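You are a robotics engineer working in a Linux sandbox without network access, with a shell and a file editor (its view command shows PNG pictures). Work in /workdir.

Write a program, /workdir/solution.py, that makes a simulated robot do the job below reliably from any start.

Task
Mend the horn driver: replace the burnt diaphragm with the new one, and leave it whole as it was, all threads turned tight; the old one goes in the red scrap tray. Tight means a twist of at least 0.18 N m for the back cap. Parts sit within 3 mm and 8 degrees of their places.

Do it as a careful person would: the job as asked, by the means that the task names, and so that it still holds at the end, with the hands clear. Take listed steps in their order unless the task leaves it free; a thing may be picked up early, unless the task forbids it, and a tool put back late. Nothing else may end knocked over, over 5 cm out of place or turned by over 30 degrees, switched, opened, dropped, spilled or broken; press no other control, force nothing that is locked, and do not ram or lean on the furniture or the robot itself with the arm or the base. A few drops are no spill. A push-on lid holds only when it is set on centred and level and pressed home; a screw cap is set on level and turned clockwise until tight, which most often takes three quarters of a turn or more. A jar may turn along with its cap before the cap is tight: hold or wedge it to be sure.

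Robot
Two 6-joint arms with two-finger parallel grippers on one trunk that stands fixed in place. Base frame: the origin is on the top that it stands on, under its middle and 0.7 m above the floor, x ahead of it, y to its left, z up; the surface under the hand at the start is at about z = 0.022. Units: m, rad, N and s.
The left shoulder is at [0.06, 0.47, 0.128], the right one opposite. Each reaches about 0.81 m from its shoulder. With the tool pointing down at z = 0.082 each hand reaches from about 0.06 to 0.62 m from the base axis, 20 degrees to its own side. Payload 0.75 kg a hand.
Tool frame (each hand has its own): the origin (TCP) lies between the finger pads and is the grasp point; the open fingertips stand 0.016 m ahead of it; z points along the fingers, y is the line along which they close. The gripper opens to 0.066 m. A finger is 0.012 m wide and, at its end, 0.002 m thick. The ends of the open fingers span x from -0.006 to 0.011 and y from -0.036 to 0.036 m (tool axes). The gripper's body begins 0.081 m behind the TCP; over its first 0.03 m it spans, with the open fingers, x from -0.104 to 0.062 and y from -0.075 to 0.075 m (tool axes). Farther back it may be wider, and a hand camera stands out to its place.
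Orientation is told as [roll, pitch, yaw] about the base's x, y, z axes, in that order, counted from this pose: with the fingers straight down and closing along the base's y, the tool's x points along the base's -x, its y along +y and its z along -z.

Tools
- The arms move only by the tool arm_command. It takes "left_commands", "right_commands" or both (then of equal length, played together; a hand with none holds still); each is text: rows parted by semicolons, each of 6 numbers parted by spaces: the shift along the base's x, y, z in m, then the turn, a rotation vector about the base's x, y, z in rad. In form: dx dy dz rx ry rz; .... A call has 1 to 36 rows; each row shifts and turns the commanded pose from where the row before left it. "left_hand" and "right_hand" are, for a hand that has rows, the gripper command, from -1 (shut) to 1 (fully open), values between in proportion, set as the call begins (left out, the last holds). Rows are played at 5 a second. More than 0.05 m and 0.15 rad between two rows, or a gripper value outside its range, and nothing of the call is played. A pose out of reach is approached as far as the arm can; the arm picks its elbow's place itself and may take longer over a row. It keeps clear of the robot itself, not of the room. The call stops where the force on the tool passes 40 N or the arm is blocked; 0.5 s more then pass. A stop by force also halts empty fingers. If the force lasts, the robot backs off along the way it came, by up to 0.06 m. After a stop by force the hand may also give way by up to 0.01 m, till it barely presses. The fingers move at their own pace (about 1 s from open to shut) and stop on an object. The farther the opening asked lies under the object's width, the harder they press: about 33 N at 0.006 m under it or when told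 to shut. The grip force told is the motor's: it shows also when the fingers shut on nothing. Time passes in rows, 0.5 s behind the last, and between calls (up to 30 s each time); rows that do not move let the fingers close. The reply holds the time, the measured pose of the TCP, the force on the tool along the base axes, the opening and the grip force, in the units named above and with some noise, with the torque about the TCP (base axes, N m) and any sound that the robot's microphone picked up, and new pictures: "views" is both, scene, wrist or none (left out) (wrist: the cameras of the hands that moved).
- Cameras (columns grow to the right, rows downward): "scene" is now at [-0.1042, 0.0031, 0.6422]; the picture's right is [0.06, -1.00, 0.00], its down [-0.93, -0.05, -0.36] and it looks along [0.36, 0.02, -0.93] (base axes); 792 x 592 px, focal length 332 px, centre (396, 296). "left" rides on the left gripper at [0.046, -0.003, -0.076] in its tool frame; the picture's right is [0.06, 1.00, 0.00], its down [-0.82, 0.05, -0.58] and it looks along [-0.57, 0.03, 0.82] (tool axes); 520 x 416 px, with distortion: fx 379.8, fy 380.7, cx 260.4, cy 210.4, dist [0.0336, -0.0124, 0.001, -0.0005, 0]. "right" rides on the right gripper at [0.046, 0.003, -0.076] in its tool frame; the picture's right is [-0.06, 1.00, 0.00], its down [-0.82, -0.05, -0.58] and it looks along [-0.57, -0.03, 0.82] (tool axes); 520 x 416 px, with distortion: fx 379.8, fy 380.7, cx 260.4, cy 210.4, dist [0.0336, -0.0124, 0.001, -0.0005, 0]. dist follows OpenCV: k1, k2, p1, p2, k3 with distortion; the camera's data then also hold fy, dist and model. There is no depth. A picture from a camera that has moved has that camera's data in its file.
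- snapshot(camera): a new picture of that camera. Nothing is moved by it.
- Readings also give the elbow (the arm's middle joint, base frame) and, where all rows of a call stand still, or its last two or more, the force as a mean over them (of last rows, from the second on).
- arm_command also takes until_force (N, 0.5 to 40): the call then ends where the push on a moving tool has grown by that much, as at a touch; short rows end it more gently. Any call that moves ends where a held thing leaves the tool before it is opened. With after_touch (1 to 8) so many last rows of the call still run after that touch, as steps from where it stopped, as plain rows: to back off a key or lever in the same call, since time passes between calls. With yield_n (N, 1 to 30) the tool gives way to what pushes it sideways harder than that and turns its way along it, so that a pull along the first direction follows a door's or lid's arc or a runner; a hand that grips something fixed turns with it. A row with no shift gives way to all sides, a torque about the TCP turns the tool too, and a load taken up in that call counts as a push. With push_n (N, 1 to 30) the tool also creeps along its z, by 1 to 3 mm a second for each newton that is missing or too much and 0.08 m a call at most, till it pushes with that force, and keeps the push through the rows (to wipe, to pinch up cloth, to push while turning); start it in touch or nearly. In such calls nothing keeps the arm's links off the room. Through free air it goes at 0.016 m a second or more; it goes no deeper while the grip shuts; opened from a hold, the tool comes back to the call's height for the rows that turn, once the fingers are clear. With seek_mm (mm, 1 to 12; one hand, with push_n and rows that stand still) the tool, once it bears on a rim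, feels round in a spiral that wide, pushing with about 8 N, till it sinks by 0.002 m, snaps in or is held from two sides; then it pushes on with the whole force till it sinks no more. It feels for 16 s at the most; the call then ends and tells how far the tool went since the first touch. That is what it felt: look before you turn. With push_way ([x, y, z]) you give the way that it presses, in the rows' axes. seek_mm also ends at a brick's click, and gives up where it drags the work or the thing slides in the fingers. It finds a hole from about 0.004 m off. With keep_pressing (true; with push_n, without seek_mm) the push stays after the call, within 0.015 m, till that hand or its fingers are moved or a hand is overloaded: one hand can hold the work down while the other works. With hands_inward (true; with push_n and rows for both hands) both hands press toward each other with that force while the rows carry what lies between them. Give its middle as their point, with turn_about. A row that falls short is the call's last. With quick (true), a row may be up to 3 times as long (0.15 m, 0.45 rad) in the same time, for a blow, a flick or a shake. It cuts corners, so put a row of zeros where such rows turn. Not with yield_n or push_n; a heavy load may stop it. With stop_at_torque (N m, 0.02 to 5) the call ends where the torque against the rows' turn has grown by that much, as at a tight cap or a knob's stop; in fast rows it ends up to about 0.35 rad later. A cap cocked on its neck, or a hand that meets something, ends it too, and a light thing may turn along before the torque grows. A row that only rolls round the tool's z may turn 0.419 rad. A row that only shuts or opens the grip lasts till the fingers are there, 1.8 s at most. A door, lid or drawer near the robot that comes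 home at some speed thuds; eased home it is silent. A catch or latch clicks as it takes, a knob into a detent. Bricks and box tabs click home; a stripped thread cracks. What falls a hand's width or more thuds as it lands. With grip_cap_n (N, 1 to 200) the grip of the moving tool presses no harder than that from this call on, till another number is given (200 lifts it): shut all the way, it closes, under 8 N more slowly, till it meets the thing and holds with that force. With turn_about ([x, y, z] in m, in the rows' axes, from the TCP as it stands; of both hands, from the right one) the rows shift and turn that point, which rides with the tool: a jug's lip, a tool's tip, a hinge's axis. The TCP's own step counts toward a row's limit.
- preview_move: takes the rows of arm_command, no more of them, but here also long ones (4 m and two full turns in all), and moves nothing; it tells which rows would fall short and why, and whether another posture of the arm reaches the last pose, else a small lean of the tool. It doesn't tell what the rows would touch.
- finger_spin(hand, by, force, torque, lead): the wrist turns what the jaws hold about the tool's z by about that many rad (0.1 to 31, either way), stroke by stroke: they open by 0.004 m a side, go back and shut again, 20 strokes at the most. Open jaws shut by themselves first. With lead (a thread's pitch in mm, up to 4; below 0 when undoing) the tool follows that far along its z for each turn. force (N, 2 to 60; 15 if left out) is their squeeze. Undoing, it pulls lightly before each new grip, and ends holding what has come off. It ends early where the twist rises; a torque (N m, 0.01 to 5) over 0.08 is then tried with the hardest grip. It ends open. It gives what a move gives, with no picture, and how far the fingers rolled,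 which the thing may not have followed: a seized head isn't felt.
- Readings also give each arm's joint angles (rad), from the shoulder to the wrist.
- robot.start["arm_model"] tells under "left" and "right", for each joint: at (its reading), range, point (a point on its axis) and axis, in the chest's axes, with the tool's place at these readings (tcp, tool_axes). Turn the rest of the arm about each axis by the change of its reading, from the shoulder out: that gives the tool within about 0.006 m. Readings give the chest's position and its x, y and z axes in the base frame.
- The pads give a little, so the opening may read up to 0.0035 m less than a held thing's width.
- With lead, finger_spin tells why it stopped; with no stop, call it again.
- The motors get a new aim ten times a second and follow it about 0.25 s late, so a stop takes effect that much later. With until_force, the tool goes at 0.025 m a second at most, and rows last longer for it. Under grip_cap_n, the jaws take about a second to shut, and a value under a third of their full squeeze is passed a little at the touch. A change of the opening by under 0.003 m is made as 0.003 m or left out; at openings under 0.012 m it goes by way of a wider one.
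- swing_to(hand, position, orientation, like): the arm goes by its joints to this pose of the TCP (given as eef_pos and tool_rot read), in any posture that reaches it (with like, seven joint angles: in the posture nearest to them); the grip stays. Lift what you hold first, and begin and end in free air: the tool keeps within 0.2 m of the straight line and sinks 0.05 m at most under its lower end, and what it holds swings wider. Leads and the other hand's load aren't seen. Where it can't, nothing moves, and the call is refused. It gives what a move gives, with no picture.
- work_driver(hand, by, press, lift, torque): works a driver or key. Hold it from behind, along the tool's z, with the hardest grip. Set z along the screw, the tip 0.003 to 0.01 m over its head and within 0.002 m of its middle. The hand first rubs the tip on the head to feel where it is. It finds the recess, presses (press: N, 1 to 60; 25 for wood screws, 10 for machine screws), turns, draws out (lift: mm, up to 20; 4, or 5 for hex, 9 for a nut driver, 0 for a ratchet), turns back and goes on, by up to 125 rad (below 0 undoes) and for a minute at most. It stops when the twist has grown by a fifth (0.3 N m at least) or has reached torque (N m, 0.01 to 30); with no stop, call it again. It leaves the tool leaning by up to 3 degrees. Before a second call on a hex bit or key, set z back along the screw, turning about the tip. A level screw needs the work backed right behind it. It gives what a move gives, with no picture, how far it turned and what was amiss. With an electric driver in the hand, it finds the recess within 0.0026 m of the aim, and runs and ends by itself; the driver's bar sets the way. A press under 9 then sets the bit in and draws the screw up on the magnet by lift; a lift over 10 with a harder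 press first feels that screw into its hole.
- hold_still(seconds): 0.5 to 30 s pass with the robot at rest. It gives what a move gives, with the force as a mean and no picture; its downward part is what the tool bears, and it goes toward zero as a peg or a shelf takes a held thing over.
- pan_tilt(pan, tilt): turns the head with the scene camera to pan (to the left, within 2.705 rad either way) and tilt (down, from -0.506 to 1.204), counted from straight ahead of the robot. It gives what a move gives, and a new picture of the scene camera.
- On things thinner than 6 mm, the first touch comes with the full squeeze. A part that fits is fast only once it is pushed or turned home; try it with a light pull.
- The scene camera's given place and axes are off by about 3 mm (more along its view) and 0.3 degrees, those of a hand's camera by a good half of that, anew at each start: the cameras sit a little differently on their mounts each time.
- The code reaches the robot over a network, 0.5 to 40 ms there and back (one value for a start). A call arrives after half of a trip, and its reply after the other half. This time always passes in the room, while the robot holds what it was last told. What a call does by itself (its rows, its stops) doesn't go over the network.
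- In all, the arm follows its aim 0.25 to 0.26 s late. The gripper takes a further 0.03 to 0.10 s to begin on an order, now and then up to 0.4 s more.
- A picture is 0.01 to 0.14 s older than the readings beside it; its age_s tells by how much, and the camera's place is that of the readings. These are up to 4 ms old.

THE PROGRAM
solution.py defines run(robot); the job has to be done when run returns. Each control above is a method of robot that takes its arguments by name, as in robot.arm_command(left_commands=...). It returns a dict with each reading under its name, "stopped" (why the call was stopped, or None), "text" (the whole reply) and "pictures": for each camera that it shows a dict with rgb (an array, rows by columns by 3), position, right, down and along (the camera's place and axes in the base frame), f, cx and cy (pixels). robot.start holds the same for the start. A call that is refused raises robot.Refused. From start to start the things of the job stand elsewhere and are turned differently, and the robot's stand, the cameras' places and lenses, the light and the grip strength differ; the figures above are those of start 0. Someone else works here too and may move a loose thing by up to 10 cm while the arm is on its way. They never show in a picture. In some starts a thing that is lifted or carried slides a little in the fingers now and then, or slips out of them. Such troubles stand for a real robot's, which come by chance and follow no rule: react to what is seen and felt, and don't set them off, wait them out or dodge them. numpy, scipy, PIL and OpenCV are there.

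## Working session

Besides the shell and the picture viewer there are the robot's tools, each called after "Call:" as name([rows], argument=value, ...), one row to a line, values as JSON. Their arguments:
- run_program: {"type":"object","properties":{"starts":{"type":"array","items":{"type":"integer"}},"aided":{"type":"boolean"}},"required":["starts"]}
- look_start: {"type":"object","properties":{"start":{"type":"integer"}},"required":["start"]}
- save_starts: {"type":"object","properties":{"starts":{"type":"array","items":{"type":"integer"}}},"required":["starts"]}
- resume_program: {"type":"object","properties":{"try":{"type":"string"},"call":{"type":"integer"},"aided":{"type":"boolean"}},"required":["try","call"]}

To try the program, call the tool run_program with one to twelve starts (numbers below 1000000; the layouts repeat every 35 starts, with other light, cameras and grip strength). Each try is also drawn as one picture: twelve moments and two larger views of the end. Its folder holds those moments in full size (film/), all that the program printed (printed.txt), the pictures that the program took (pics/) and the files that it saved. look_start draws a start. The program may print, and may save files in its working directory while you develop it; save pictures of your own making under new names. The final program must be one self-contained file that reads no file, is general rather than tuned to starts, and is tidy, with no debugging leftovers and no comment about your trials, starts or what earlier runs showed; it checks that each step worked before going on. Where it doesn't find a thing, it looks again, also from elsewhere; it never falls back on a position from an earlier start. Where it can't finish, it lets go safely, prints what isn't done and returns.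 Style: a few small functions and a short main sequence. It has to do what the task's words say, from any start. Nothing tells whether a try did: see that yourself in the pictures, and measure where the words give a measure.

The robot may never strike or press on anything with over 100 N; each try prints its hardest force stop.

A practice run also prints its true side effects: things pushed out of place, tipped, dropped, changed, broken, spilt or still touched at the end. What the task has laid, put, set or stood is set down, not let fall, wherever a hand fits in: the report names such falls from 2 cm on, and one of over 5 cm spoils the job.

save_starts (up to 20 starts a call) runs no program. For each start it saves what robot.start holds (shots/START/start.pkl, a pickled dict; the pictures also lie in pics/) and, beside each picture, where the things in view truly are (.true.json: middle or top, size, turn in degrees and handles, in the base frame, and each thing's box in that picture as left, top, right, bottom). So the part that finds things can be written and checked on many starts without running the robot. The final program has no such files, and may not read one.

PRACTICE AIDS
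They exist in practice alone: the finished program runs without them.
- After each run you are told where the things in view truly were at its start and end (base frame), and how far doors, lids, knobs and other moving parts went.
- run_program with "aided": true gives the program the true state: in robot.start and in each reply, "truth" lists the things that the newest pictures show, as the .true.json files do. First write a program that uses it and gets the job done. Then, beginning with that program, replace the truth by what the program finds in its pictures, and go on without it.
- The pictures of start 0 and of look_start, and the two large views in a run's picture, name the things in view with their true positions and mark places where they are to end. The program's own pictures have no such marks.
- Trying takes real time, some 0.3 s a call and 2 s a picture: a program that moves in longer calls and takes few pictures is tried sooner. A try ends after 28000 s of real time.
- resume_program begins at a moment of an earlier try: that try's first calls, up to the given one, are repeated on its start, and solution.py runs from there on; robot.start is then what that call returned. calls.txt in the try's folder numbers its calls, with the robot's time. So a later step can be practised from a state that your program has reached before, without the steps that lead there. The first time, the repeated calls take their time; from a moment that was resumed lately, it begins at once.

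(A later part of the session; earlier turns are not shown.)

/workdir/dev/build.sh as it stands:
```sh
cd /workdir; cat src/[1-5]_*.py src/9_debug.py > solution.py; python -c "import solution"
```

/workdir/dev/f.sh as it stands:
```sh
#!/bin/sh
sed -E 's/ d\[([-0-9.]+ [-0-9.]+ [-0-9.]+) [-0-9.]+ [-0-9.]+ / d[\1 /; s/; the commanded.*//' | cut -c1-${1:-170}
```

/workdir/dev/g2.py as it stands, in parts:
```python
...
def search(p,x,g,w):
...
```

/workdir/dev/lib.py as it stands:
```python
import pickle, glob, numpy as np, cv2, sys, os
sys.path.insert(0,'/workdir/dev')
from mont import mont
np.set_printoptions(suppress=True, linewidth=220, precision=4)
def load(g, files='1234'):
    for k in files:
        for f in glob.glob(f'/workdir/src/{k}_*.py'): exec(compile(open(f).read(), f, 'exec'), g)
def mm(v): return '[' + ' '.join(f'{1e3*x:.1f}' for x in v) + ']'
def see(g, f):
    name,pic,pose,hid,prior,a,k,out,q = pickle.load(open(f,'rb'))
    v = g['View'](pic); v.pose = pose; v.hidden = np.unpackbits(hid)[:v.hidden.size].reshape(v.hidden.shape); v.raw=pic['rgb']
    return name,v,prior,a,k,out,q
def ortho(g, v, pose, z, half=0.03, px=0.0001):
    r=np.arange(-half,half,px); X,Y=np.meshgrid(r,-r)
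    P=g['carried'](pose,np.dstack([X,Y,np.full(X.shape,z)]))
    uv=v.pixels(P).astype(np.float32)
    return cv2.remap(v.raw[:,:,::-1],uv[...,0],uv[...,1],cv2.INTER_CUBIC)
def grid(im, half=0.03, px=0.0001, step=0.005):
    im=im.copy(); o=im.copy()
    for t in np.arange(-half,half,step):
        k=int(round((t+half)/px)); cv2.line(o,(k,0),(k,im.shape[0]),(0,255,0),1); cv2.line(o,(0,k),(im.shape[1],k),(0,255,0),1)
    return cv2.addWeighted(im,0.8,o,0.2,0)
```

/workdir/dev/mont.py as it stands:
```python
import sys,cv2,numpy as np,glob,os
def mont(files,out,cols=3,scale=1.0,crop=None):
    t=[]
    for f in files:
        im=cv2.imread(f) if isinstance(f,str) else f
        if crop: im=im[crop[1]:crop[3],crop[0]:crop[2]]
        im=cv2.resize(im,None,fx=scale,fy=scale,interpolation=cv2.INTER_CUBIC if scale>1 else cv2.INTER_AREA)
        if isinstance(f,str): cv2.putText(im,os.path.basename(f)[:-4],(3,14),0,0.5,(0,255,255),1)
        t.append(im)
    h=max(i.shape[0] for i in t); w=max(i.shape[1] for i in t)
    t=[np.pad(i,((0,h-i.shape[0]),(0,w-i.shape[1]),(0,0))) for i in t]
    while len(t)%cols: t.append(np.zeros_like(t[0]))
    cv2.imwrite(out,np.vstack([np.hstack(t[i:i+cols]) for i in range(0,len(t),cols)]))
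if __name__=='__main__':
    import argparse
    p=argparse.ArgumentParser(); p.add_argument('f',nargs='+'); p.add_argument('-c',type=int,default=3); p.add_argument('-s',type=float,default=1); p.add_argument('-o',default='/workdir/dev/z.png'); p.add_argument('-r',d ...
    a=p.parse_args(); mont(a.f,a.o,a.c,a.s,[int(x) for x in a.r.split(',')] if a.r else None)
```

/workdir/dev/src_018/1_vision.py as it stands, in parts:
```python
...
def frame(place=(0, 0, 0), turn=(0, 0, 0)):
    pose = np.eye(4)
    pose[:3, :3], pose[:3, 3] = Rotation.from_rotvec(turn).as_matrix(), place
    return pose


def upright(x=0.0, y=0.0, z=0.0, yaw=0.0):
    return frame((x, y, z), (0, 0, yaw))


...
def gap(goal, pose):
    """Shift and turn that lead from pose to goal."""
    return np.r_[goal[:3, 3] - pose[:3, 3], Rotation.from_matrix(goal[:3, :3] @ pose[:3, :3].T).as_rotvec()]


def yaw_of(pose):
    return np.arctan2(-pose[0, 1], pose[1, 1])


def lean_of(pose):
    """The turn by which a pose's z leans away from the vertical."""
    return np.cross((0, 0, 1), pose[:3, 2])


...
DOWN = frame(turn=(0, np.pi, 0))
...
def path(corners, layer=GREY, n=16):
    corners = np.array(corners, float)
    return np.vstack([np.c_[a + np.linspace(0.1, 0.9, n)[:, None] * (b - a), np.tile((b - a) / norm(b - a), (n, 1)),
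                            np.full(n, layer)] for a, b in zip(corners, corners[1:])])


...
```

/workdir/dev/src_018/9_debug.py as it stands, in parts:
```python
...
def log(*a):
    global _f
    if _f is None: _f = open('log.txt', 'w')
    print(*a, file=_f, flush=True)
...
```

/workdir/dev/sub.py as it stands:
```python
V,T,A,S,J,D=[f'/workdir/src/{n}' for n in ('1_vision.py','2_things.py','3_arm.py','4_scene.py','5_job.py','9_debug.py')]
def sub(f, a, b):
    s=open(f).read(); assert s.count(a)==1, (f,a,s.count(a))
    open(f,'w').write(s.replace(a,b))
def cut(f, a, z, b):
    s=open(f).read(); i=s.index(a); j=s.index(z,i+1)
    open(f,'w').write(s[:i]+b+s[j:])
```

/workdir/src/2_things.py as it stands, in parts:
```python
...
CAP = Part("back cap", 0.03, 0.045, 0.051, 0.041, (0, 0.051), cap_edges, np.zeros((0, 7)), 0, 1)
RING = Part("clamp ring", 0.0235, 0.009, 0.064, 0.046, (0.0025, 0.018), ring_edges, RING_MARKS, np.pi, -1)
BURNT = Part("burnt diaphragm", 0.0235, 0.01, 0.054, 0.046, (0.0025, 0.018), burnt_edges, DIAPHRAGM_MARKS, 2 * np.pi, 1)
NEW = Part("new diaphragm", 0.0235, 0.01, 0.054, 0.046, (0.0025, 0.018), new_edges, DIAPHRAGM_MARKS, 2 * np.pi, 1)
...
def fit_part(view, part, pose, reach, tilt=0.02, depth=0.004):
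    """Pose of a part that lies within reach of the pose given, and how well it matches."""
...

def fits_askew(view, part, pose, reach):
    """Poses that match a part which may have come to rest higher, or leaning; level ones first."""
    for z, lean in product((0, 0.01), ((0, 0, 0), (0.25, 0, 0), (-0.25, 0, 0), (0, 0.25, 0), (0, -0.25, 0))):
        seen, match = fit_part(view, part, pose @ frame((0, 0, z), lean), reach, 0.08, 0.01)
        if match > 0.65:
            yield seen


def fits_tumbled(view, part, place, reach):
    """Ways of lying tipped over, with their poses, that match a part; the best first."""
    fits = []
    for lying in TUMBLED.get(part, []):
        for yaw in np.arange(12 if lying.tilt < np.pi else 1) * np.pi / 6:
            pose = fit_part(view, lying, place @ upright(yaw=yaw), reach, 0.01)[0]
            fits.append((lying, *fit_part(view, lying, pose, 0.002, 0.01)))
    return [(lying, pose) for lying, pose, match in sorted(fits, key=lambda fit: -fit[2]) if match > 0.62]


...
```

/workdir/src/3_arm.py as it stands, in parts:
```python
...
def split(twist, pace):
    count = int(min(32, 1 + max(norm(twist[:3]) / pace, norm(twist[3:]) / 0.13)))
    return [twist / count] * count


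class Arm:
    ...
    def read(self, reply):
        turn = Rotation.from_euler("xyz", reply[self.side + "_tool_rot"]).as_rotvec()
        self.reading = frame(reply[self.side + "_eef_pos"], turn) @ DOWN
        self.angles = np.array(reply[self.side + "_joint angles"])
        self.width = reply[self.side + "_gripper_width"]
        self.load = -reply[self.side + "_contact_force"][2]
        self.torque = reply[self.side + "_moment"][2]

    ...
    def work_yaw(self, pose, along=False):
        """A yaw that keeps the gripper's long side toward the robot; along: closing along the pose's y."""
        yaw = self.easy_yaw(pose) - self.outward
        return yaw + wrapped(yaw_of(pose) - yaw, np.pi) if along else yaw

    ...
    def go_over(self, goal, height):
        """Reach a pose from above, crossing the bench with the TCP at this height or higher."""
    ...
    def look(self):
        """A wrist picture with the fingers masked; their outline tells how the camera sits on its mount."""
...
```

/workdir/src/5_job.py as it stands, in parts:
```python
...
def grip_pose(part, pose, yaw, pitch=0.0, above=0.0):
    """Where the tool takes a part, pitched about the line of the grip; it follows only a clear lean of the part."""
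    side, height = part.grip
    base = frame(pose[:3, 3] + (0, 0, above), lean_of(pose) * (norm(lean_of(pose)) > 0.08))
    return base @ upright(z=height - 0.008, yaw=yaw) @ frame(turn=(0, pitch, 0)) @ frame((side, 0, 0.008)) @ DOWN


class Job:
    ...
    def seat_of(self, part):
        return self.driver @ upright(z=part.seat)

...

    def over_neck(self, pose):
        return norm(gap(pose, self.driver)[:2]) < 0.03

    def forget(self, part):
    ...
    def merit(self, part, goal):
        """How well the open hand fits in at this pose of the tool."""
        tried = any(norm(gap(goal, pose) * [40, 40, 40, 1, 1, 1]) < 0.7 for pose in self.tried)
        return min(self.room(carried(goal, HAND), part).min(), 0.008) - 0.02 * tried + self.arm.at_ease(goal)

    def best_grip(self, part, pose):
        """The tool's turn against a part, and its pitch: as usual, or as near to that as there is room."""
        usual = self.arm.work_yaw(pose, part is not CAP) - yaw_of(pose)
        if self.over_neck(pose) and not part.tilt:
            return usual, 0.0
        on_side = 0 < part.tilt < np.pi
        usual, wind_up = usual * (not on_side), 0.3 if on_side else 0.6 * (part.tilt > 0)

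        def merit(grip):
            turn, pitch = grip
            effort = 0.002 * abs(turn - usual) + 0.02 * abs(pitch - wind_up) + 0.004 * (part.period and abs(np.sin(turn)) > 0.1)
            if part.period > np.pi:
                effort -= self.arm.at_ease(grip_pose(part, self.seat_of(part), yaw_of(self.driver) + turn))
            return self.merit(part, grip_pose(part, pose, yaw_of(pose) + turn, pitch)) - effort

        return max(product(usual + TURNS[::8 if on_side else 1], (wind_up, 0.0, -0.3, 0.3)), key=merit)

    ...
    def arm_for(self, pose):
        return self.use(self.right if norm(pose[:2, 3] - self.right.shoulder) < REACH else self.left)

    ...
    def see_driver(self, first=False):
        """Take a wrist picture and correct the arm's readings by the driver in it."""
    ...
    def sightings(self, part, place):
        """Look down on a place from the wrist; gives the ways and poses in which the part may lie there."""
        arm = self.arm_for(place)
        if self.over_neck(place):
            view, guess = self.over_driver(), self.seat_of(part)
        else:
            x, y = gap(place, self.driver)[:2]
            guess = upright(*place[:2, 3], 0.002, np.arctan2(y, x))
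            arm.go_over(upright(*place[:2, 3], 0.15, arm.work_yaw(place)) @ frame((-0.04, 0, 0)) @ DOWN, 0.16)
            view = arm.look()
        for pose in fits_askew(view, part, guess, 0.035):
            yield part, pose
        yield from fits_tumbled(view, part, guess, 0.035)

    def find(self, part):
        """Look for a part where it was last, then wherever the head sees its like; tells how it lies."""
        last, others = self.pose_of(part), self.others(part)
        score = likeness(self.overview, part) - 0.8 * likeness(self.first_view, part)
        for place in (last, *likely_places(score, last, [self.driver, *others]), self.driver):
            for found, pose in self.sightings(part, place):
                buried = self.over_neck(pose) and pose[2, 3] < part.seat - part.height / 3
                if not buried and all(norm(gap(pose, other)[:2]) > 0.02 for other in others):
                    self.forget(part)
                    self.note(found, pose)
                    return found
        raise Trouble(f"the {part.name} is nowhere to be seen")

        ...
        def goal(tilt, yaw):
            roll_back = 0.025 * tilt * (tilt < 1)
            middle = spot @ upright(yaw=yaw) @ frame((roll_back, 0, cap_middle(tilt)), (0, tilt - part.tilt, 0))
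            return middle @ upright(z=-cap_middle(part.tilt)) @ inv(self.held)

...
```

View /workdir/dev/z.png

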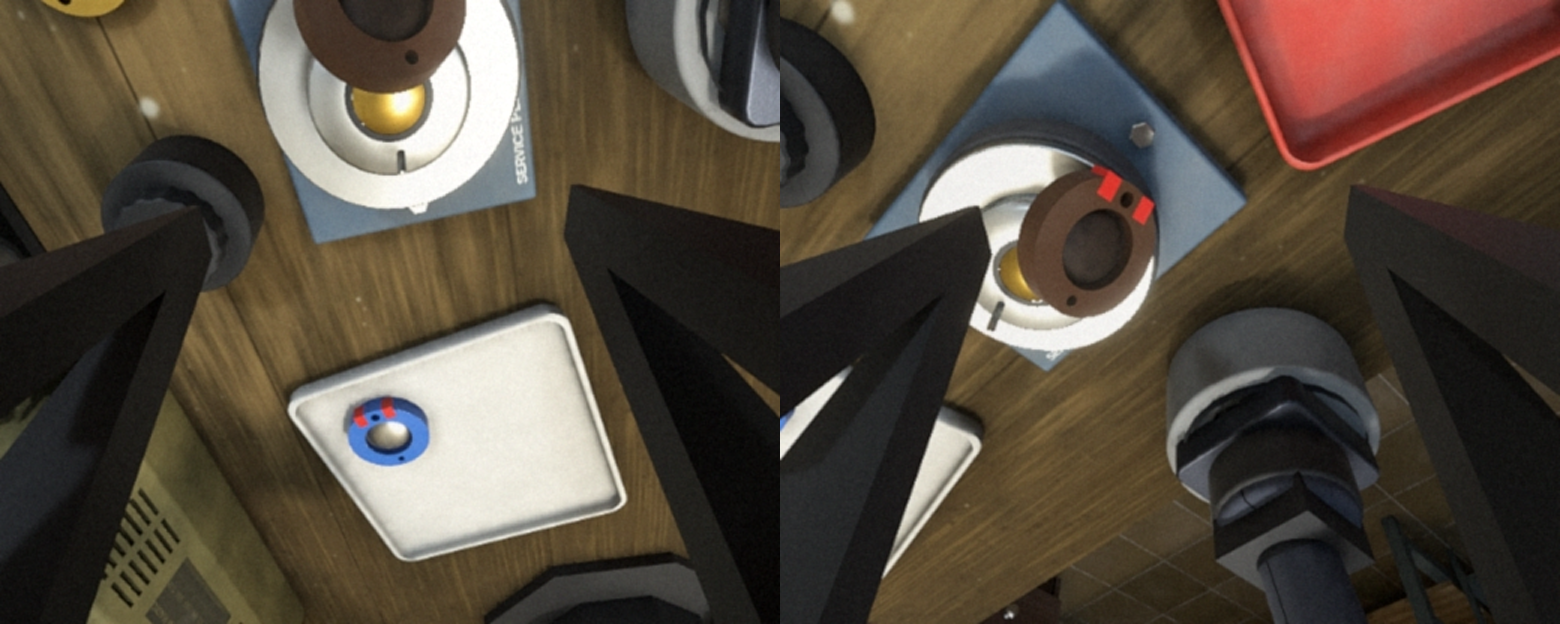

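```bash
cd /workdir; cp -r src dev/src_021; cat > /tmp/a.py <<'E'
import sys,time,re; sys.path.insert(0,'/workdir/dev')
from lib import *
load(globals(),'12345')
P={'bur':BURNT,'cla':RING,'new':NEW,'bac':CAP}
name,v,prior,a,k,out,q=see(globals(),f'runs/021_start29/see246_bur.pkl')
drv=upright(0.14,0,0,0)
for part in (BURNT,RING,NEW):
  t=time.time()
  for z in (0.054,0.064):
    res=[]
    for lean,n in ((0,1),(0.3,4),(0.65,8)):
      for b in np.arange(n)*2*np.pi/n:
        p,m=fit_part(v,part,drv@frame((0,0,z),(lean*np.cos(b),lean*np.sin(b),0)),0.035,0.08,0.01)
        res.append((round(m,2),lean,round(b,2),mm(p[:3,3]),mm(p[:3,2])))
    print(part.name,z,sorted(res)[::-1][:3])
  print(time.time()-t)
E
python /tmp/a.py; grep -A14 -m1 'sightings clamp ring \[208' runs/021_start25/log.txt | sh dev/f.sh; grep -B22 -m1 'clamp ring is not where' runs/021_start25/log.txt | sh dev/f.sh
```

```text
burnt diaphragm 0.054 [(np.float64(0.94), 0.3, np.float64(0.0), '[137.7 -20.9 58.0]', '[-413.8 -499.6 761.0]'), (np.float64(0.93), 0.65, np.float64(5.5), '[137.7 -20.9 58.0]', '[-413.8 -500.0 760.8]'), (np.float64(0.93), 0.65, np.float64(0.0), '[137.7 -20.9 58.0]', '[-413.6 -500.2 760.8]')]
burnt diaphragm 0.064 [(np.float64(0.94), 0, np.float64(0.0), '[137.6 -20.8 57.8]', '[-410.2 -494.5 766.3]'), (np.float64(0.93), 0.65, np.float64(5.5), '[137.8 -20.9 58.1]', '[-414.3 -500.3 760.3]'), (np.float64(0.93), 0.65, np.float64(0.0), '[137.7 -20.9 58.1]', '[-413.9 -500.3 760.5]')]
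3.2944395542144775
clamp ring 0.054 [(np.float64(0.72), 0.65, np.float64(5.5), '[137.0 -21.3 58.1]', '[-435.2 -509.6 742.2]'), (np.float64(0.68), 0.65, np.float64(0.0), '[136.9 -21.3 57.9]', '[-431.9 -512.6 742.1]'), (np.float64(0.55), 0.65, np.float64(0.79), '[133.5 -23.8 61.3]', '[546.3 -288.8 786.3]')]
clamp ring 0.064 [(np.float64(0.67), 0.65, np.float64(5.5), '[137.0 -21.3 58.1]', '[-433.7 -509.8 743.0]'), (np.float64(0.56), 0.65, np.float64(0.79), '[133.4 -23.7 61.0]', '[542.8 -287.1 789.2]'), (np.float64(0.5), 0.3, np.float64(1.57), '[137.8 -29.5 68.7]', '[440.3 -99.2 892.4]')]
3.594963312149048
new diaphragm 0.054 [(np.float64(0.4), 0.65, np.float64(4.71), '[120.2 -3.9 40.9]', '[-709.6 72.1 700.9]'), (np.float64(0.37), 0.3, np.float64(3.14), '[140.2 -0.9 47.6]', '[-77.0 346.2 935.0]'), (np.float64(0.33), 0.65, np.float64(3.93), '[129.3 -7.8 55.3]', '[-400.4 405.3 821.8]')]
new diaphragm 0.064 [(np.float64(0.39), 0.65, np.float64(5.5), '[126.5 35.5 68.2]', '[-327.5 -238.4 914.3]'), (np.float64(0.34), 0.65, np.float64(3.14), '[146.0 -26.7 89.3]', '[-89.1 572.6 815.0]'), (np.float64(0.32), 0.65, np.float64(3.93), '[131.4 -11.7 61.4]', '[-420.3 421.6 803.5]')]
2.7882421016693115
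## sightings clamp ring [208.0 -88.0 0.0]
324 515s r d[92.7 -72.5 -5.4 811.0] -> [231.2 -121.1 156.1] [3.7 6.7] 2.234 F 2.6 5.2 1.0 Mz 0.02 w 0.066 0.0 
325 516s r d[-0.3 1.8 -4.5 0.7] -> [230.5 -121.2 156.3] [7.1 5.5] 2.232 F -0.1 -1.3 -1.2 Mz 0.03 w 0.066 0.1 
326 517s r d[1.9 1.0 -9.9 7.3] -> [232.3 -119.3 149.0] [-25.5 1.4] 2.246 F 0.0 -2.2 0.5 Mz 0.03 w 0.066 0.0 
327 519s r d[0.1 -0.8 -2.6 -6.6] -> [232.6 -120.5 146.3] [-23.9 2.7] 2.243 F -0.1 -0.8 1.0 Mz 0.07 w 0.066 0.1 
328 520s r d[-0.3 0.2 0.0 0.9] -> [233.0 -119.8 145.0] [-28.0 -1.7] 2.241 F -1.5 -1.4 0.5 Mz 0.0 w 0.066 0.2 
   miss [-0.6 -0.3 1.4 -5.6 4.5 -1.8] at [232.2 -120.0 148.6]
   329 see clamp ring q 0.99 [200.3 -86.5 10.2] tilt[407.9 17.6] yaw 0.148 moved [-7.7 1.5 8.2]
## set_aside clamp ring
## pick clamp ring
   GRIP -2.99 -3.14 0.0 1.0032
330 523s r d[-27.0 33.5 1.3 1074.6] -> [205.1 -87.9 144.8] [379.8 40.5] -2.962 F -3.2 -4.4 -1.1 Mz 0.03 w 0.066 0.1 
331 523s r d[0.4 -1.5 4.7 -3.5] -> [205.1 -87.5 145.1] [381.2 43.6] -2.96 F 0.5 1.5 -1.3 Mz 0.0 w 0.066 0.1 
332 524s r d[0.9 1.2 -51.0 6.2] -> [207.2 -86.2 103.7] [366.4 17.8] -2.948 F -0.2 0.6 1.9 Mz 0.03 w 0.066 0.1 
333 525s r d[1.1 1.1 8.0 0.1] -> [207.1 -86.0 102.6] [365.0 16.0] -2.944 F 1.8 2.8 0.4 Mz 0.03 w 0.066 0.1 
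   323 see clamp ring q 0.58 [138.9 -51.8 66.1] tilt[-282.0 -43.7] yaw -0.043 moved [0.1 -4.0 -7.9]
## sightings clamp ring [208.0 -88.0 0.0]
324 515s r d[92.7 -72.5 -5.4 811.0] -> [231.2 -121.1 156.1] [3.7 6.7] 2.234 F 2.6 5.2 1.0 Mz 0.02 w 0.066 0.0 
325 516s r d[-0.3 1.8 -4.5 0.7] -> [230.5 -121.2 156.3] [7.1 5.5] 2.232 F -0.1 -1.3 -1.2 Mz 0.03 w 0.066 0.1 
326 517s r d[1.9 1.0 -9.9 7.3] -> [232.3 -119.3 149.0] [-25.5 1.4] 2.246 F 0.0 -2.2 0.5 Mz 0.03 w 0.066 0.0 
327 519s r d[0.1 -0.8 -2.6 -6.6] -> [232.6 -120.5 146.3] [-23.9 2.7] 2.243 F -0.1 -0.8 1.0 Mz 0.07 w 0.066 0.1 
328 520s r d[-0.3 0.2 0.0 0.9] -> [233.0 -119.8 145.0] [-28.0 -1.7] 2.241 F -1.5 -1.4 0.5 Mz 0.0 w 0.066 0.2 
   miss [-0.6 -0.3 1.4 -5.6 4.5 -1.8] at [232.2 -120.0 148.6]
   329 see clamp ring q 0.99 [200.3 -86.5 10.2] tilt[407.9 17.6] yaw 0.148 moved [-7.7 1.5 8.2]
## set_aside clamp ring
## pick clamp ring
   GRIP -2.99 -3.14 0.0 1.0032
330 523s r d[-27.0 33.5 1.3 1074.6] -> [205.1 -87.9 144.8] [379.8 40.5] -2.962 F -3.2 -4.4 -1.1 Mz 0.03 w 0.066 0.1 
331 523s r d[0.4 -1.5 4.7 -3.5] -> [205.1 -87.5 145.1] [381.2 43.6] -2.96 F 0.5 1.5 -1.3 Mz 0.0 w 0.066 0.1 
332 524s r d[0.9 1.2 -51.0 6.2] -> [207.2 -86.2 103.7] [366.4 17.8] -2.948 F -0.2 0.6 1.9 Mz 0.03 w 0.066 0.1 
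333 525s r d[1.1 1.1 8.0 0.1] -> [207.1 -86.0 102.6] [365.0 16.0] -2.944 F 1.8 2.8 0.4 Mz 0.03 w 0.066 0.1 
334 527s r d[-1.1 -0.3 -18.5 0.8] -> [205.3 -87.5 85.1] [374.3 35.8] -2.953 F 0.3 -0.7 -0.9 Mz -0.01 w 0.066 0.0 
      T clamp ring [0.245, -0.118, 0.005] -84.0 0
335 528s r d[0.7 1.1 -0.3 -2.0] -> [206.3 -87.4 85.1] [371.8 34.4] -2.95 F -0.6 -2.2 0.0 Mz 0.0 w 0.066 0.0 
336 530s r d[-0.3 1.1 -0.2 -3.9] -> [206.7 -86.7 85.3] [370.6 30.8] -2.951 F -1.0 -2.5 0.1 Mz 0.04 w 0.066 0.0 
   miss [-0.7 0.4 -1.2 -4.4 3.8 2.6] at [205.9 -86.9 88.9]
   337 see clamp ring q 0.22 [180.3 -85.1 21.6] tilt[402.4 -37.8] yaw 1.096 moved [-20.0 1.4 11.4]
!! TROUBLE the clamp ring is not where it should be
```

```bash
cd /workdir; cat > /tmp/e.py <<'E'
import sys; sys.path.insert(0,'/workdir/dev')
from sub import *
cut(T,'def fits_askew','def fits_tumbled','''def fits_askew(view, part, pose, reach):
    """Poses that match a part which may have come to rest higher, or leaning; level ones first."""
    for (lean, ways), z in product(((0, 1), (0.25, 4), (0.65, 8)), (0, 0.01)):
        for a in np.arange(ways) * 2 * np.pi / ways:
            seen, match = fit_part(view, part, pose @ frame((0, 0, z), (lean * np.cos(a), lean * np.sin(a), 0)), reach, 0.08, 0.01)
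            if match > 0.65 + lean / 5:
                yield seen


''')
sub(J,'''    def over_neck(self, pose):
        return norm(gap(pose, self.driver)[:2]) < 0.03
''','''    def on_driver(self, pose, within=0.045):
        return norm(gap(pose, self.driver)[:2]) < within
''')
sub(J,'''        if self.over_neck(pose) and not part.tilt:
            return usual, 0.0
''','''        if self.on_driver(pose) and not part.tilt and norm(lean_of(pose)) < 0.25:
            return usual, 0.0
''')
sub(J,'''            return self.merit(part, grip_pose(part, pose, yaw_of(pose) + turn, pitch)) - effort
''','''            goal = grip_pose(part, pose, yaw_of(pose) + turn, pitch)
            return self.merit(part, goal) - effort - 0.02 * abs(goal[2, 1])
''')
cut(J,'''        arm = self.arm_for(place)
        if self.over_neck(place):''','''        for pose in fits_askew(view, part, guess''','''        arm, on_driver = self.arm_for(place), self.on_driver(place)
        x, y = gap(place, self.driver)[:2]
        guess = self.seat_of(part) if on_driver else upright(*place[:2, 3], 0.002, np.arctan2(y, x))
        arm.go_over(upright(*guess[:2, 3], 0.15 + 0.03 * on_driver, arm.work_yaw(guess)) @ frame((-0.035, 0, 0)) @ DOWN, 0.16)
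        view = self.see_driver(first=True) if on_driver else arm.look()
''')
sub(J,'''buried = self.over_neck(pose) and pose''','''buried = self.on_driver(pose, 0.01) and pose''')
s=open(J).read().replace('self.over_neck(','self.on_driver('); open(J,'w').write(s)
E
python /tmp/e.py; sh dev/build.sh; grep -h ' T .*diaph' runs/*/log.txt | awk '$NF>60' | head; cat > /tmp/a.py <<'E'
import sys,time,re; sys.path.insert(0,'/workdir/dev')
from lib import *
load(globals(),'12345')
P={'bur':BURNT,'cla':RING,'new':NEW,'bac':CAP}
# all search pictures of the staged runs: what does the wider search accept?
for d in sorted(glob.glob('runs/02[01]_start*')):
    L=open(d+'/log.txt').read().split('\n'); seen=set()
    for i,l in enumerate(L):
        if l.startswith('## sightings'):
            key=l.split()[2][:3]; pl=[float(x)/1e3 for x in re.search(r'\[(.*)\]',l).group(1).split()]
            if (key,round(pl[0],2),round(pl[1],2)) in seen: continue
            seen.add((key,round(pl[0],2),round(pl[1],2)))
            j=next(j for j in range(i,len(L)) if ' see '+P[key].name in L[j]); n=int(L[j].split()[0])
            m=re.search(r'q \S+ \[(.*?)\].*moved \[(.*?)\]',L[j]); g=(np.array(m.group(1).split(),float)-np.array(m.group(2).split(),float))/1e3
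            name,v,prior,a,k,out,q=see(globals(),f'{d}/see{n:03d}_{key}.pkl')
            r=next(fits_askew(v,P[key],upright(*g,0),0.035),None)
            print(d[-11:],n,key,mm(g),'->',None if r is None else (mm(r[:3,3]),round(float(np.degrees(np.arccos(r[2,2]))))))
E
python /tmp/a.py
```

```text
/020_start1 97 bac [240.0 -155.4 2.0] -> None
/020_start1 112 bac [220.6 -163.1 2.0] -> None
/020_start1 160 bac [232.0 -132.0 2.0] -> None
/020_start1 166 bac [230.0 -166.0 2.0] -> None
/020_start1 172 bac [112.0 -82.0 2.0] -> None
/020_start1 176 bac [162.0 0.0 2.0] -> None
/020_start1 181 bac [150.0 -98.0 2.0] -> None
/020_start1 188 bac [140.3 -45.3 51.0] -> None
/020_start1 223 bac [288.0 -108.0 2.0] -> None
020_start17 129 bac [240.0 38.0 2.0] -> ('[223.5 51.6 0.9]', 0)
/020_start2 98 bac [240.0 -158.8 2.0] -> None
/020_start2 141 bac [232.0 -132.0 2.0] -> ('[210.6 -120.2 9.2]', 14)
021_start25 82 bac [177.2 -26.1 2.0] -> None
021_start25 89 bac [112.0 -80.0 2.0] -> None
021_start25 95 bac [262.0 32.0 2.0] -> None
021_start25 145 bac [232.0 -130.0 2.0] -> None
021_start25 157 bac [284.0 -102.0 2.0] -> None
021_start25 323 cla [138.8 -47.7 64.0] -> None
021_start25 329 cla [208.0 -88.0 2.0] -> ('[200.3 -86.4 10.1]', 24)
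021_start25 354 cla [200.3 -86.5 2.0] -> None
021_start25 361 cla [246.0 -116.0 2.0] -> ('[244.1 -116.6 1.4]', 1)
021_start25 438 bur [138.9 -47.6 54.0] -> ('[139.3 -46.9 52.4]', 1)
021_start25 521 new [150.3 128.5 2.0] -> ('[149.5 140.0 7.7]', 10)
021_start25 616 cla [138.8 -47.6 64.0] -> ('[138.9 -47.4 62.5]', 1)
021_start25 700 bac [234.1 6.7 2.0] -> ('[234.3 6.5 0.5]', 0)
021_start25 743 bac [216.0 -3.0 2.0] -> ('[237.0 -3.6 0.4]', 0)
021_start26 82 bac [178.2 -29.1 2.0] -> None
021_start26 89 bac [244.0 48.0 2.0] -> None
021_start26 136 bac [232.0 -136.0 2.0] -> None
021_start26 250 cla [140.1 -46.9 64.0] -> ('[140.9 -45.8 61.6]', 1)
021_start26 313 bur [88.4 -240.1 2.0] -> ('[93.6 -244.4 2.2]', 1)
021_start26 390 new [117.1 139.9 2.0] -> ('[121.6 138.0 5.1]', 1)
021_start26 460 cla [185.3 -93.4 2.0] -> ('[186.7 -97.3 14.3]', 3)
021_start26 541 bac [114.0 -80.0 2.0] -> None
021_start26 547 bac [160.0 -2.0 2.0] -> None
021_start26 555 bac [216.0 132.0 2.0] -> None
021_start26 604 bac [232.0 38.0 2.0] -> None
021_start26 610 bac [280.0 12.0 2.0] -> None
021_start26 637 bac [284.6 15.4 2.0] -> None
021_start26 666 bac [285.8 10.3 2.0] -> None
021_start27 82 bac [135.9 -51.2 51.0] -> ('[136.1 -50.6 50.5]', 0)
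021_start27 165 cla [135.8 -51.2 64.0] -> None
021_start27 171 cla [206.0 -88.0 2.0] -> ('[197.2 -81.0 9.2]', 24)
021_start27 247 bur [139.2 -143.3 2.0] -> ('[139.3 -141.1 -1.3]', 1)
021_start27 332 new [104.7 122.8 2.0] -> ('[101.3 126.3 5.2]', 1)
021_start27 411 cla [135.9 -51.2 64.0] -> None
021_start27 415 cla [220.0 -134.0 2.0] -> ('[218.8 -126.5 -0.8]', 1)
021_start27 498 bac [215.0 -8.3 2.0] -> ('[204.4 -0.3 8.0]', 15)
021_start29 96 bac [237.7 42.8 2.0] -> ('[238.4 34.5 1.1]', 0)
021_start29 158 cla [140.0 4.5 64.0] -> ('[140.1 4.5 62.9]', 0)
021_start29 240 bur [140.1 4.4 54.0] -> None
021_start29 246 bur [116.0 -44.0 2.0] -> ('[137.6 -20.8 57.6]', 40)
021_start29 252 bur [148.0 -70.0 2.0] -> None
021_start29 259 bur [176.0 -20.0 2.0] -> None
021_start29 264 bur [196.0 -50.0 2.0] -> None
021_start29 271 bur [140.1 4.4 54.0] -> None
021_start29 291 bur [114.0 -42.0 2.0] -> ('[138.1 -21.2 58.2]', 41)
021_start29 395 bur [174.0 38.0 2.0] -> None
```

Call:
run_program(starts=[28,29,30,31,32,33,34,40,41,43,54,60], aided=true)

```text
start 28: the program ran to its end; ended at 523 s after 365 calls; force stops 0; side effects: none; picture: runs/022_start28/film.png
truly, at the start (base frame, m): new diaphragm middle [0.118, 0.151, 0.01], turned -107.0 degrees; back cap middle [0.14, -0.05, 0.067], turned -90.0 degrees; scrap top [0.072, -0.197, 0.004], turned -90.0 degrees; subwoofer cabinet middle [0.407, -0.373, 0.109], turned -54.0 degrees; radio volume knob middle [0.341, 0.11, 0.106], turned to 0.0 degrees (shut 0.0, open 270.0); radio tuning knob middle [0.341, 0.133, 0.106], turned to 0.0 degrees (shut 0.0, open 270.0); amplifier board middle [0.356, -0.003, 0.066], turned -90.0 degrees; radio tone knob middle [0.341, 0.156, 0.106], turned to 0.0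 degrees (shut 0.0, open 270.0); three-inch woofer middle [0.399, -0.056, 0.067], turned -78.0 degrees; blue amplifier lead middle [0.401, 0.009, 0.054]; red speaker wire middle [0.409, -0.246, 0.024]; black speaker wire middle [0.409, -0.242, 0.024]; terminal tag middle [0.364, -0.082, 0.051], turned -40.0 degrees; square speaker box middle [0.405, -0.047, 0.026], turned -90.0 degrees; short cream wire middle [0.409, -0.099, 0.051], turned -90.0 degrees; small transformer middle [0.468, -0.007, 0.063], turned -132.0 degrees
truly, at the end (base frame, m): new diaphragm middle [0.14, -0.05, 0.059], turned -90.0 degrees; back cap middle [0.14, -0.05, 0.067], turned -12.0 degrees; burnt diaphragm middle [0.073, -0.197, 0.009], turned -125.0 degrees; scrap top [0.072, -0.197, 0.004], turned -90.0 degrees; radio tone knob middle [0.341, 0.156, 0.106], turned to 0.0 degrees (shut 0.0, open 270.0); radio tuning knob middle [0.341, 0.133, 0.106], turned to 0.0 degrees (shut 0.0, open 270.0); radio volume knob middle [0.341, 0.11, 0.106], turned to 0.0 degrees (shut 0.0, open 270.0); white parts tray middle [0.095, 0.197, 0.007], turned -107.0 degrees; red scrap tray middle [0.072, -0.197, 0.013], turned -90.0 degrees; black rubber strip middle [0.248, -0.349, 0.002], turned -89.0 degrees; portable radio middle [0.365, 0.196, 0.057], turned -90.0 degrees; pink repair ticket middle [0.29, -0.338, 0.001], its own corners [[0.301, -0.302, 0.0], [0.253, -0.337, 0.0], [0.279, -0.374, 0.0], [0.327, -0.339, 0.0]], 100% lying open; horn driver magnet middle [0.14, -0.05, 0.036], turned -90.0 degrees; subwoofer cabinet middle [0.407, -0.373, 0.109], turned -54.0 degrees; blue cable hank middle [0.433, 0.256, 0.062], turned -90.0 degrees; new four-inch woofer middle [0.31, 0.45, 0.024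], turned -90.0 degrees
truly, parts that move: radio volume knob turns from 0 (shut) to 270 (open) degrees: 0 at the start, 0 to 0 on the way, 0 at the end; radio tuning knob turns from 0 (shut) to 270 (open) degrees: 0 at the start, 0 to 0 on the way, 0 at the end; radio tone knob turns from 0 (shut) to 270 (open) degrees: 0 at the start, 0 to 0 on the way, 0 at the end; right bench drawer slides from 0 (shut) to 280 (open) mm: 0 at the start, 0 to 0 on the way, 0 at the end; left bench drawer slides from 0 (shut) to 280 (open) mm: 0 at the start, 0 to 0 on the way, 0 at the end
Done: take the back cap off
Done: take the clamp ring off
Done: put the burnt diaphragm in the scrap tray
Done: fit the new diaphragm
Done: put the clamp ring back
Done: screw the back cap on tight

start 29: the program ran to its end; ended at 509 s after 354 calls; force stops 0; side effects: none; picture: runs/022_start29/film.png
truly, at the start (base frame, m): new diaphragm middle [0.186, 0.194, 0.01], turned -79.0 degrees; back cap middle [0.14, 0.0, 0.067], turned -90.0 degrees; scrap top [0.127, -0.153, 0.004], turned -107.0 degrees; radio volume knob middle [0.341, 0.16, 0.106], turned to 0.0 degrees (shut 0.0, open 270.0); radio tuning knob middle [0.341, 0.183, 0.106], turned to 0.0 degrees (shut 0.0, open 270.0); radio tone knob middle [0.341, 0.206, 0.106], turned to 0.0 degrees (shut 0.0, open 270.0); radio mode slider middle [0.34, 0.245, 0.104], slid to 0.0 (shut 0.0, open 0.012); terminal tag middle [0.364, -0.032, 0.051], turned -40.0 degrees; short cream wire middle [0.409, -0.049, 0.051], turned -90.0 degrees; black speaker wire middle [0.409, -0.192, 0.024]; red speaker wire middle [0.409, -0.196, 0.024]; amplifier board middle [0.356, 0.047, 0.066], turned -90.0 degrees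; subwoofer cabinet middle [0.407, -0.323, 0.109], turned -54.0 degrees; three-inch woofer middle [0.399, -0.006, 0.067], turned -78.0 degrees; blue amplifier lead middle [0.401, 0.059, 0.054]; portable radio middle [0.365, 0.246, 0.057], turned -90.0 degrees
truly, at the end (base frame, m): new diaphragm middle [0.141, 0.0, 0.059], turned -90.0 degrees; back cap middle [0.14, 0.0, 0.067], turned -27.0 degrees; burnt diaphragm middle [0.127, -0.152, 0.009], turned -135.0 degrees; scrap top [0.127, -0.153, 0.004], turned -107.0 degrees; radio tone knob middle [0.341, 0.206, 0.106], turned to 0.0 degrees (shut 0.0, open 270.0); radio tuning knob middle [0.341, 0.183, 0.106], turned to 0.0 degrees (shut 0.0, open 270.0); radio volume knob middle [0.341, 0.16, 0.106], turned to 0.0 degrees (shut 0.0, open 270.0); white parts tray middle [0.144, 0.224, 0.007], turned -79.0 degrees; black rubber strip middle [0.248, -0.299, 0.002], turned -89.0 degrees; red scrap tray middle [0.127, -0.153, 0.013], turned -107.0 degrees; pink repair ticket middle [0.29, -0.288, 0.001], its own corners [[0.301, -0.252, 0.0], [0.252, -0.287, 0.0], [0.279, -0.324, 0.0], [0.327, -0.289, 0.0]], 100% lying open; portable radio middle [0.365, 0.246, 0.057], turned -90.0 degrees; subwoofer cabinet middle [0.407, -0.323, 0.109], turned -54.0 degrees; blue cable hank middle [0.433, 0.306, 0.062], turned -90.0 degrees; amplifier board middle [0.356, 0.047, 0.066], turned -90.0 degrees; black speaker wire middle [0.409, -0.192, 0.024]
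truly, parts that move: radio volume knob turns from 0 (shut) to 270 (open) degrees: 0 at the start, 0 to 0 on the way, 0 at the end; radio tuning knob turns from 0 (shut) to 270 (open) degrees: 0 at the start, 0 to 0 on the way, 0 at the end; radio tone knob turns from 0 (shut) to 270 (open) degrees: 0 at the start, 0 to 0 on the way, 0 at the end; radio mode slider slides from 0 (shut) to 12 (open) mm: 0 at the start, 0 to 0 on the way, 0 at the end; right bench drawer slides from 0 (shut) to 280 (open) mm: 0 at the start, 0 to 0 on the way, 0 at the end; left bench drawer slides from 0 (shut) to 280 (open) mm: 0 at the start, 0 to 0 on the way, 0 at the end
Done: take the back cap off
Done: take the clamp ring off
Done: put the burnt diaphragm in the scrap tray
Done: fit the new diaphragm
Done: put the clamp ring back
Done: screw the back cap on tight

start 30: the program ran to its end; ended at 532 s after 364 calls; force stops 0; side effects: none; picture: runs/022_start30/film.png
truly, at the start (base frame, m): new diaphragm middle [0.195, 0.141, 0.01], turned -77.0 degrees; back cap middle [0.14, -0.05, 0.067], turned -90.0 degrees; scrap top [0.12, -0.222, 0.004], turned -98.0 degrees; radio volume knob middle [0.341, 0.11, 0.106], turned to 0.0 degrees (shut 0.0, open 270.0); subwoofer cabinet middle [0.407, -0.373, 0.109], turned -54.0 degrees; amplifier board middle [0.356, -0.003, 0.066], turned -90.0 degrees; radio tuning knob middle [0.341, 0.133, 0.106], turned to 0.0 degrees (shut 0.0, open 270.0); radio tone knob middle [0.341, 0.156, 0.106], turned to 0.0 degrees (shut 0.0, open 270.0); three-inch woofer middle [0.399, -0.056, 0.067], turned -78.0 degrees; blue amplifier lead middle [0.401, 0.009, 0.054]; terminal tag middle [0.364, -0.082,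 0.051], turned -40.0 degrees; red speaker wire middle [0.409, -0.246, 0.024]; black speaker wire middle [0.409, -0.242, 0.024]; square speaker box middle [0.405, -0.047, 0.026], turned -90.0 degrees; small transformer middle [0.468, -0.007, 0.063], turned -132.0 degrees; pink repair ticket middle [0.29, -0.338, 0.001], its own corners [[0.301, -0.302, 0.0], [0.252, -0.337, 0.0], [0.279, -0.374, 0.0], [0.327, -0.339, 0.0]], 100% lying open
truly, at the end (base frame, m): new diaphragm middle [0.14, -0.05, 0.059], turned -90.0 degrees; clamp ring middle [0.14, -0.05, 0.068], turned -90.0 degrees; back cap middle [0.14, -0.05, 0.067], turned -2.0 degrees; burnt diaphragm middle [0.122, -0.222, 0.009], turned -136.0 degrees; scrap top [0.12, -0.222, 0.004], turned -98.0 degrees; radio tone knob middle [0.341, 0.156, 0.106], turned to 0.0 degrees (shut 0.0, open 270.0); radio tuning knob middle [0.341, 0.133, 0.106], turned to 0.0 degrees (shut 0.0, open 270.0); red scrap tray middle [0.12, -0.222, 0.013], turned -98.0 degrees; white parts tray middle [0.152, 0.171, 0.007], turned -77.0 degrees; radio volume knob middle [0.341, 0.11, 0.106], turned to 0.0 degrees (shut 0.0, open 270.0); black rubber strip middle [0.248, -0.349, 0.002], turned -89.0 degrees; portable radio middle [0.365, 0.196, 0.057], turned -90.0 degrees; pink repair ticket middle [0.29, -0.338, 0.001], its own corners [[0.301, -0.302, 0.0], [0.252, -0.337, 0.0], [0.279, -0.374, 0.0], [0.327, -0.339, 0.0]], 100% lying open; subwoofer cabinet middle [0.407, -0.373, 0.109], turned -54.0 degrees; blue cable hank middle [0.433, 0.256, 0.062], turned -90.0 degrees; horn driver magnet middle [0.14, -0.05, 0.036], turned -90.0 degrees
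truly, parts that move: radio volume knob turns from 0 (shut) to 270 (open) degrees: 0 at the start, 0 to 0 on the way, 0 at the end; radio tuning knob turns from 0 (shut) to 270 (open) degrees: 0 at the start, 0 to 0 on the way, 0 at the end; radio tone knob turns from 0 (shut) to 270 (open) degrees: 0 at the start, 0 to 0 on the way, 0 at the end; right bench drawer slides from 0 (shut) to 280 (open) mm: 0 at the start, 0 to 0 on the way, 0 at the end; left bench drawer slides from 0 (shut) to 280 (open) mm: 0 at the start, 0 to 0 on the way, 0 at the end
Done: take the back cap off
Done: take the clamp ring off
Done: put the burnt diaphragm in the scrap tray
Done: fit the new diaphragm
Done: put the clamp ring back
Done: screw the back cap on tight

start 31: the program ran to its end; ended at 586 s after 402 calls; force stops 0; side effects: none; picture: runs/022_start31/film.png
truly, at the start (base frame, m): new diaphragm middle [0.148, 0.125, 0.01], turned -114.0 degrees; back cap middle [0.14, -0.05, 0.067], turned -90.0 degrees; scrap top [0.129, -0.253, 0.004], turned -95.0 degrees; subwoofer cabinet middle [0.407, -0.373, 0.109], turned -54.0 degrees; new four-inch woofer middle [0.31, 0.45, 0.024], turned -90.0 degrees; insulating tape middle [0.43, 0.52, 0.01], turned -90.0 degrees; pink repair ticket middle [0.29, -0.338, 0.001], its own corners [[0.301, -0.302, 0.0], [0.252, -0.337, 0.0], [0.279, -0.374, 0.0], [0.327, -0.339, 0.0]], 100% lying open; black rubber strip middle [0.248, -0.349, 0.002], turned -89.0 degrees; red speaker wire middle [0.409, -0.246, 0.024]; black speaker wire middle [0.409, -0.242, 0.024]; sanding block middle [0.45, 0.605, 0.015], turned 0.0 degrees; blue cable hank middle [0.433, 0.256, 0.062], turned -90.0 degrees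; screw dish middle [0.29, 0.585, 0.01], turned -90.0 degrees; hand brush middle [0.615, 0.522, 0.039], turned -90.0 degrees; radio cord middle [0.585, 0.384, 0.013]; portable radio middle [0.365, 0.196, 0.057], turned -90.0 degrees
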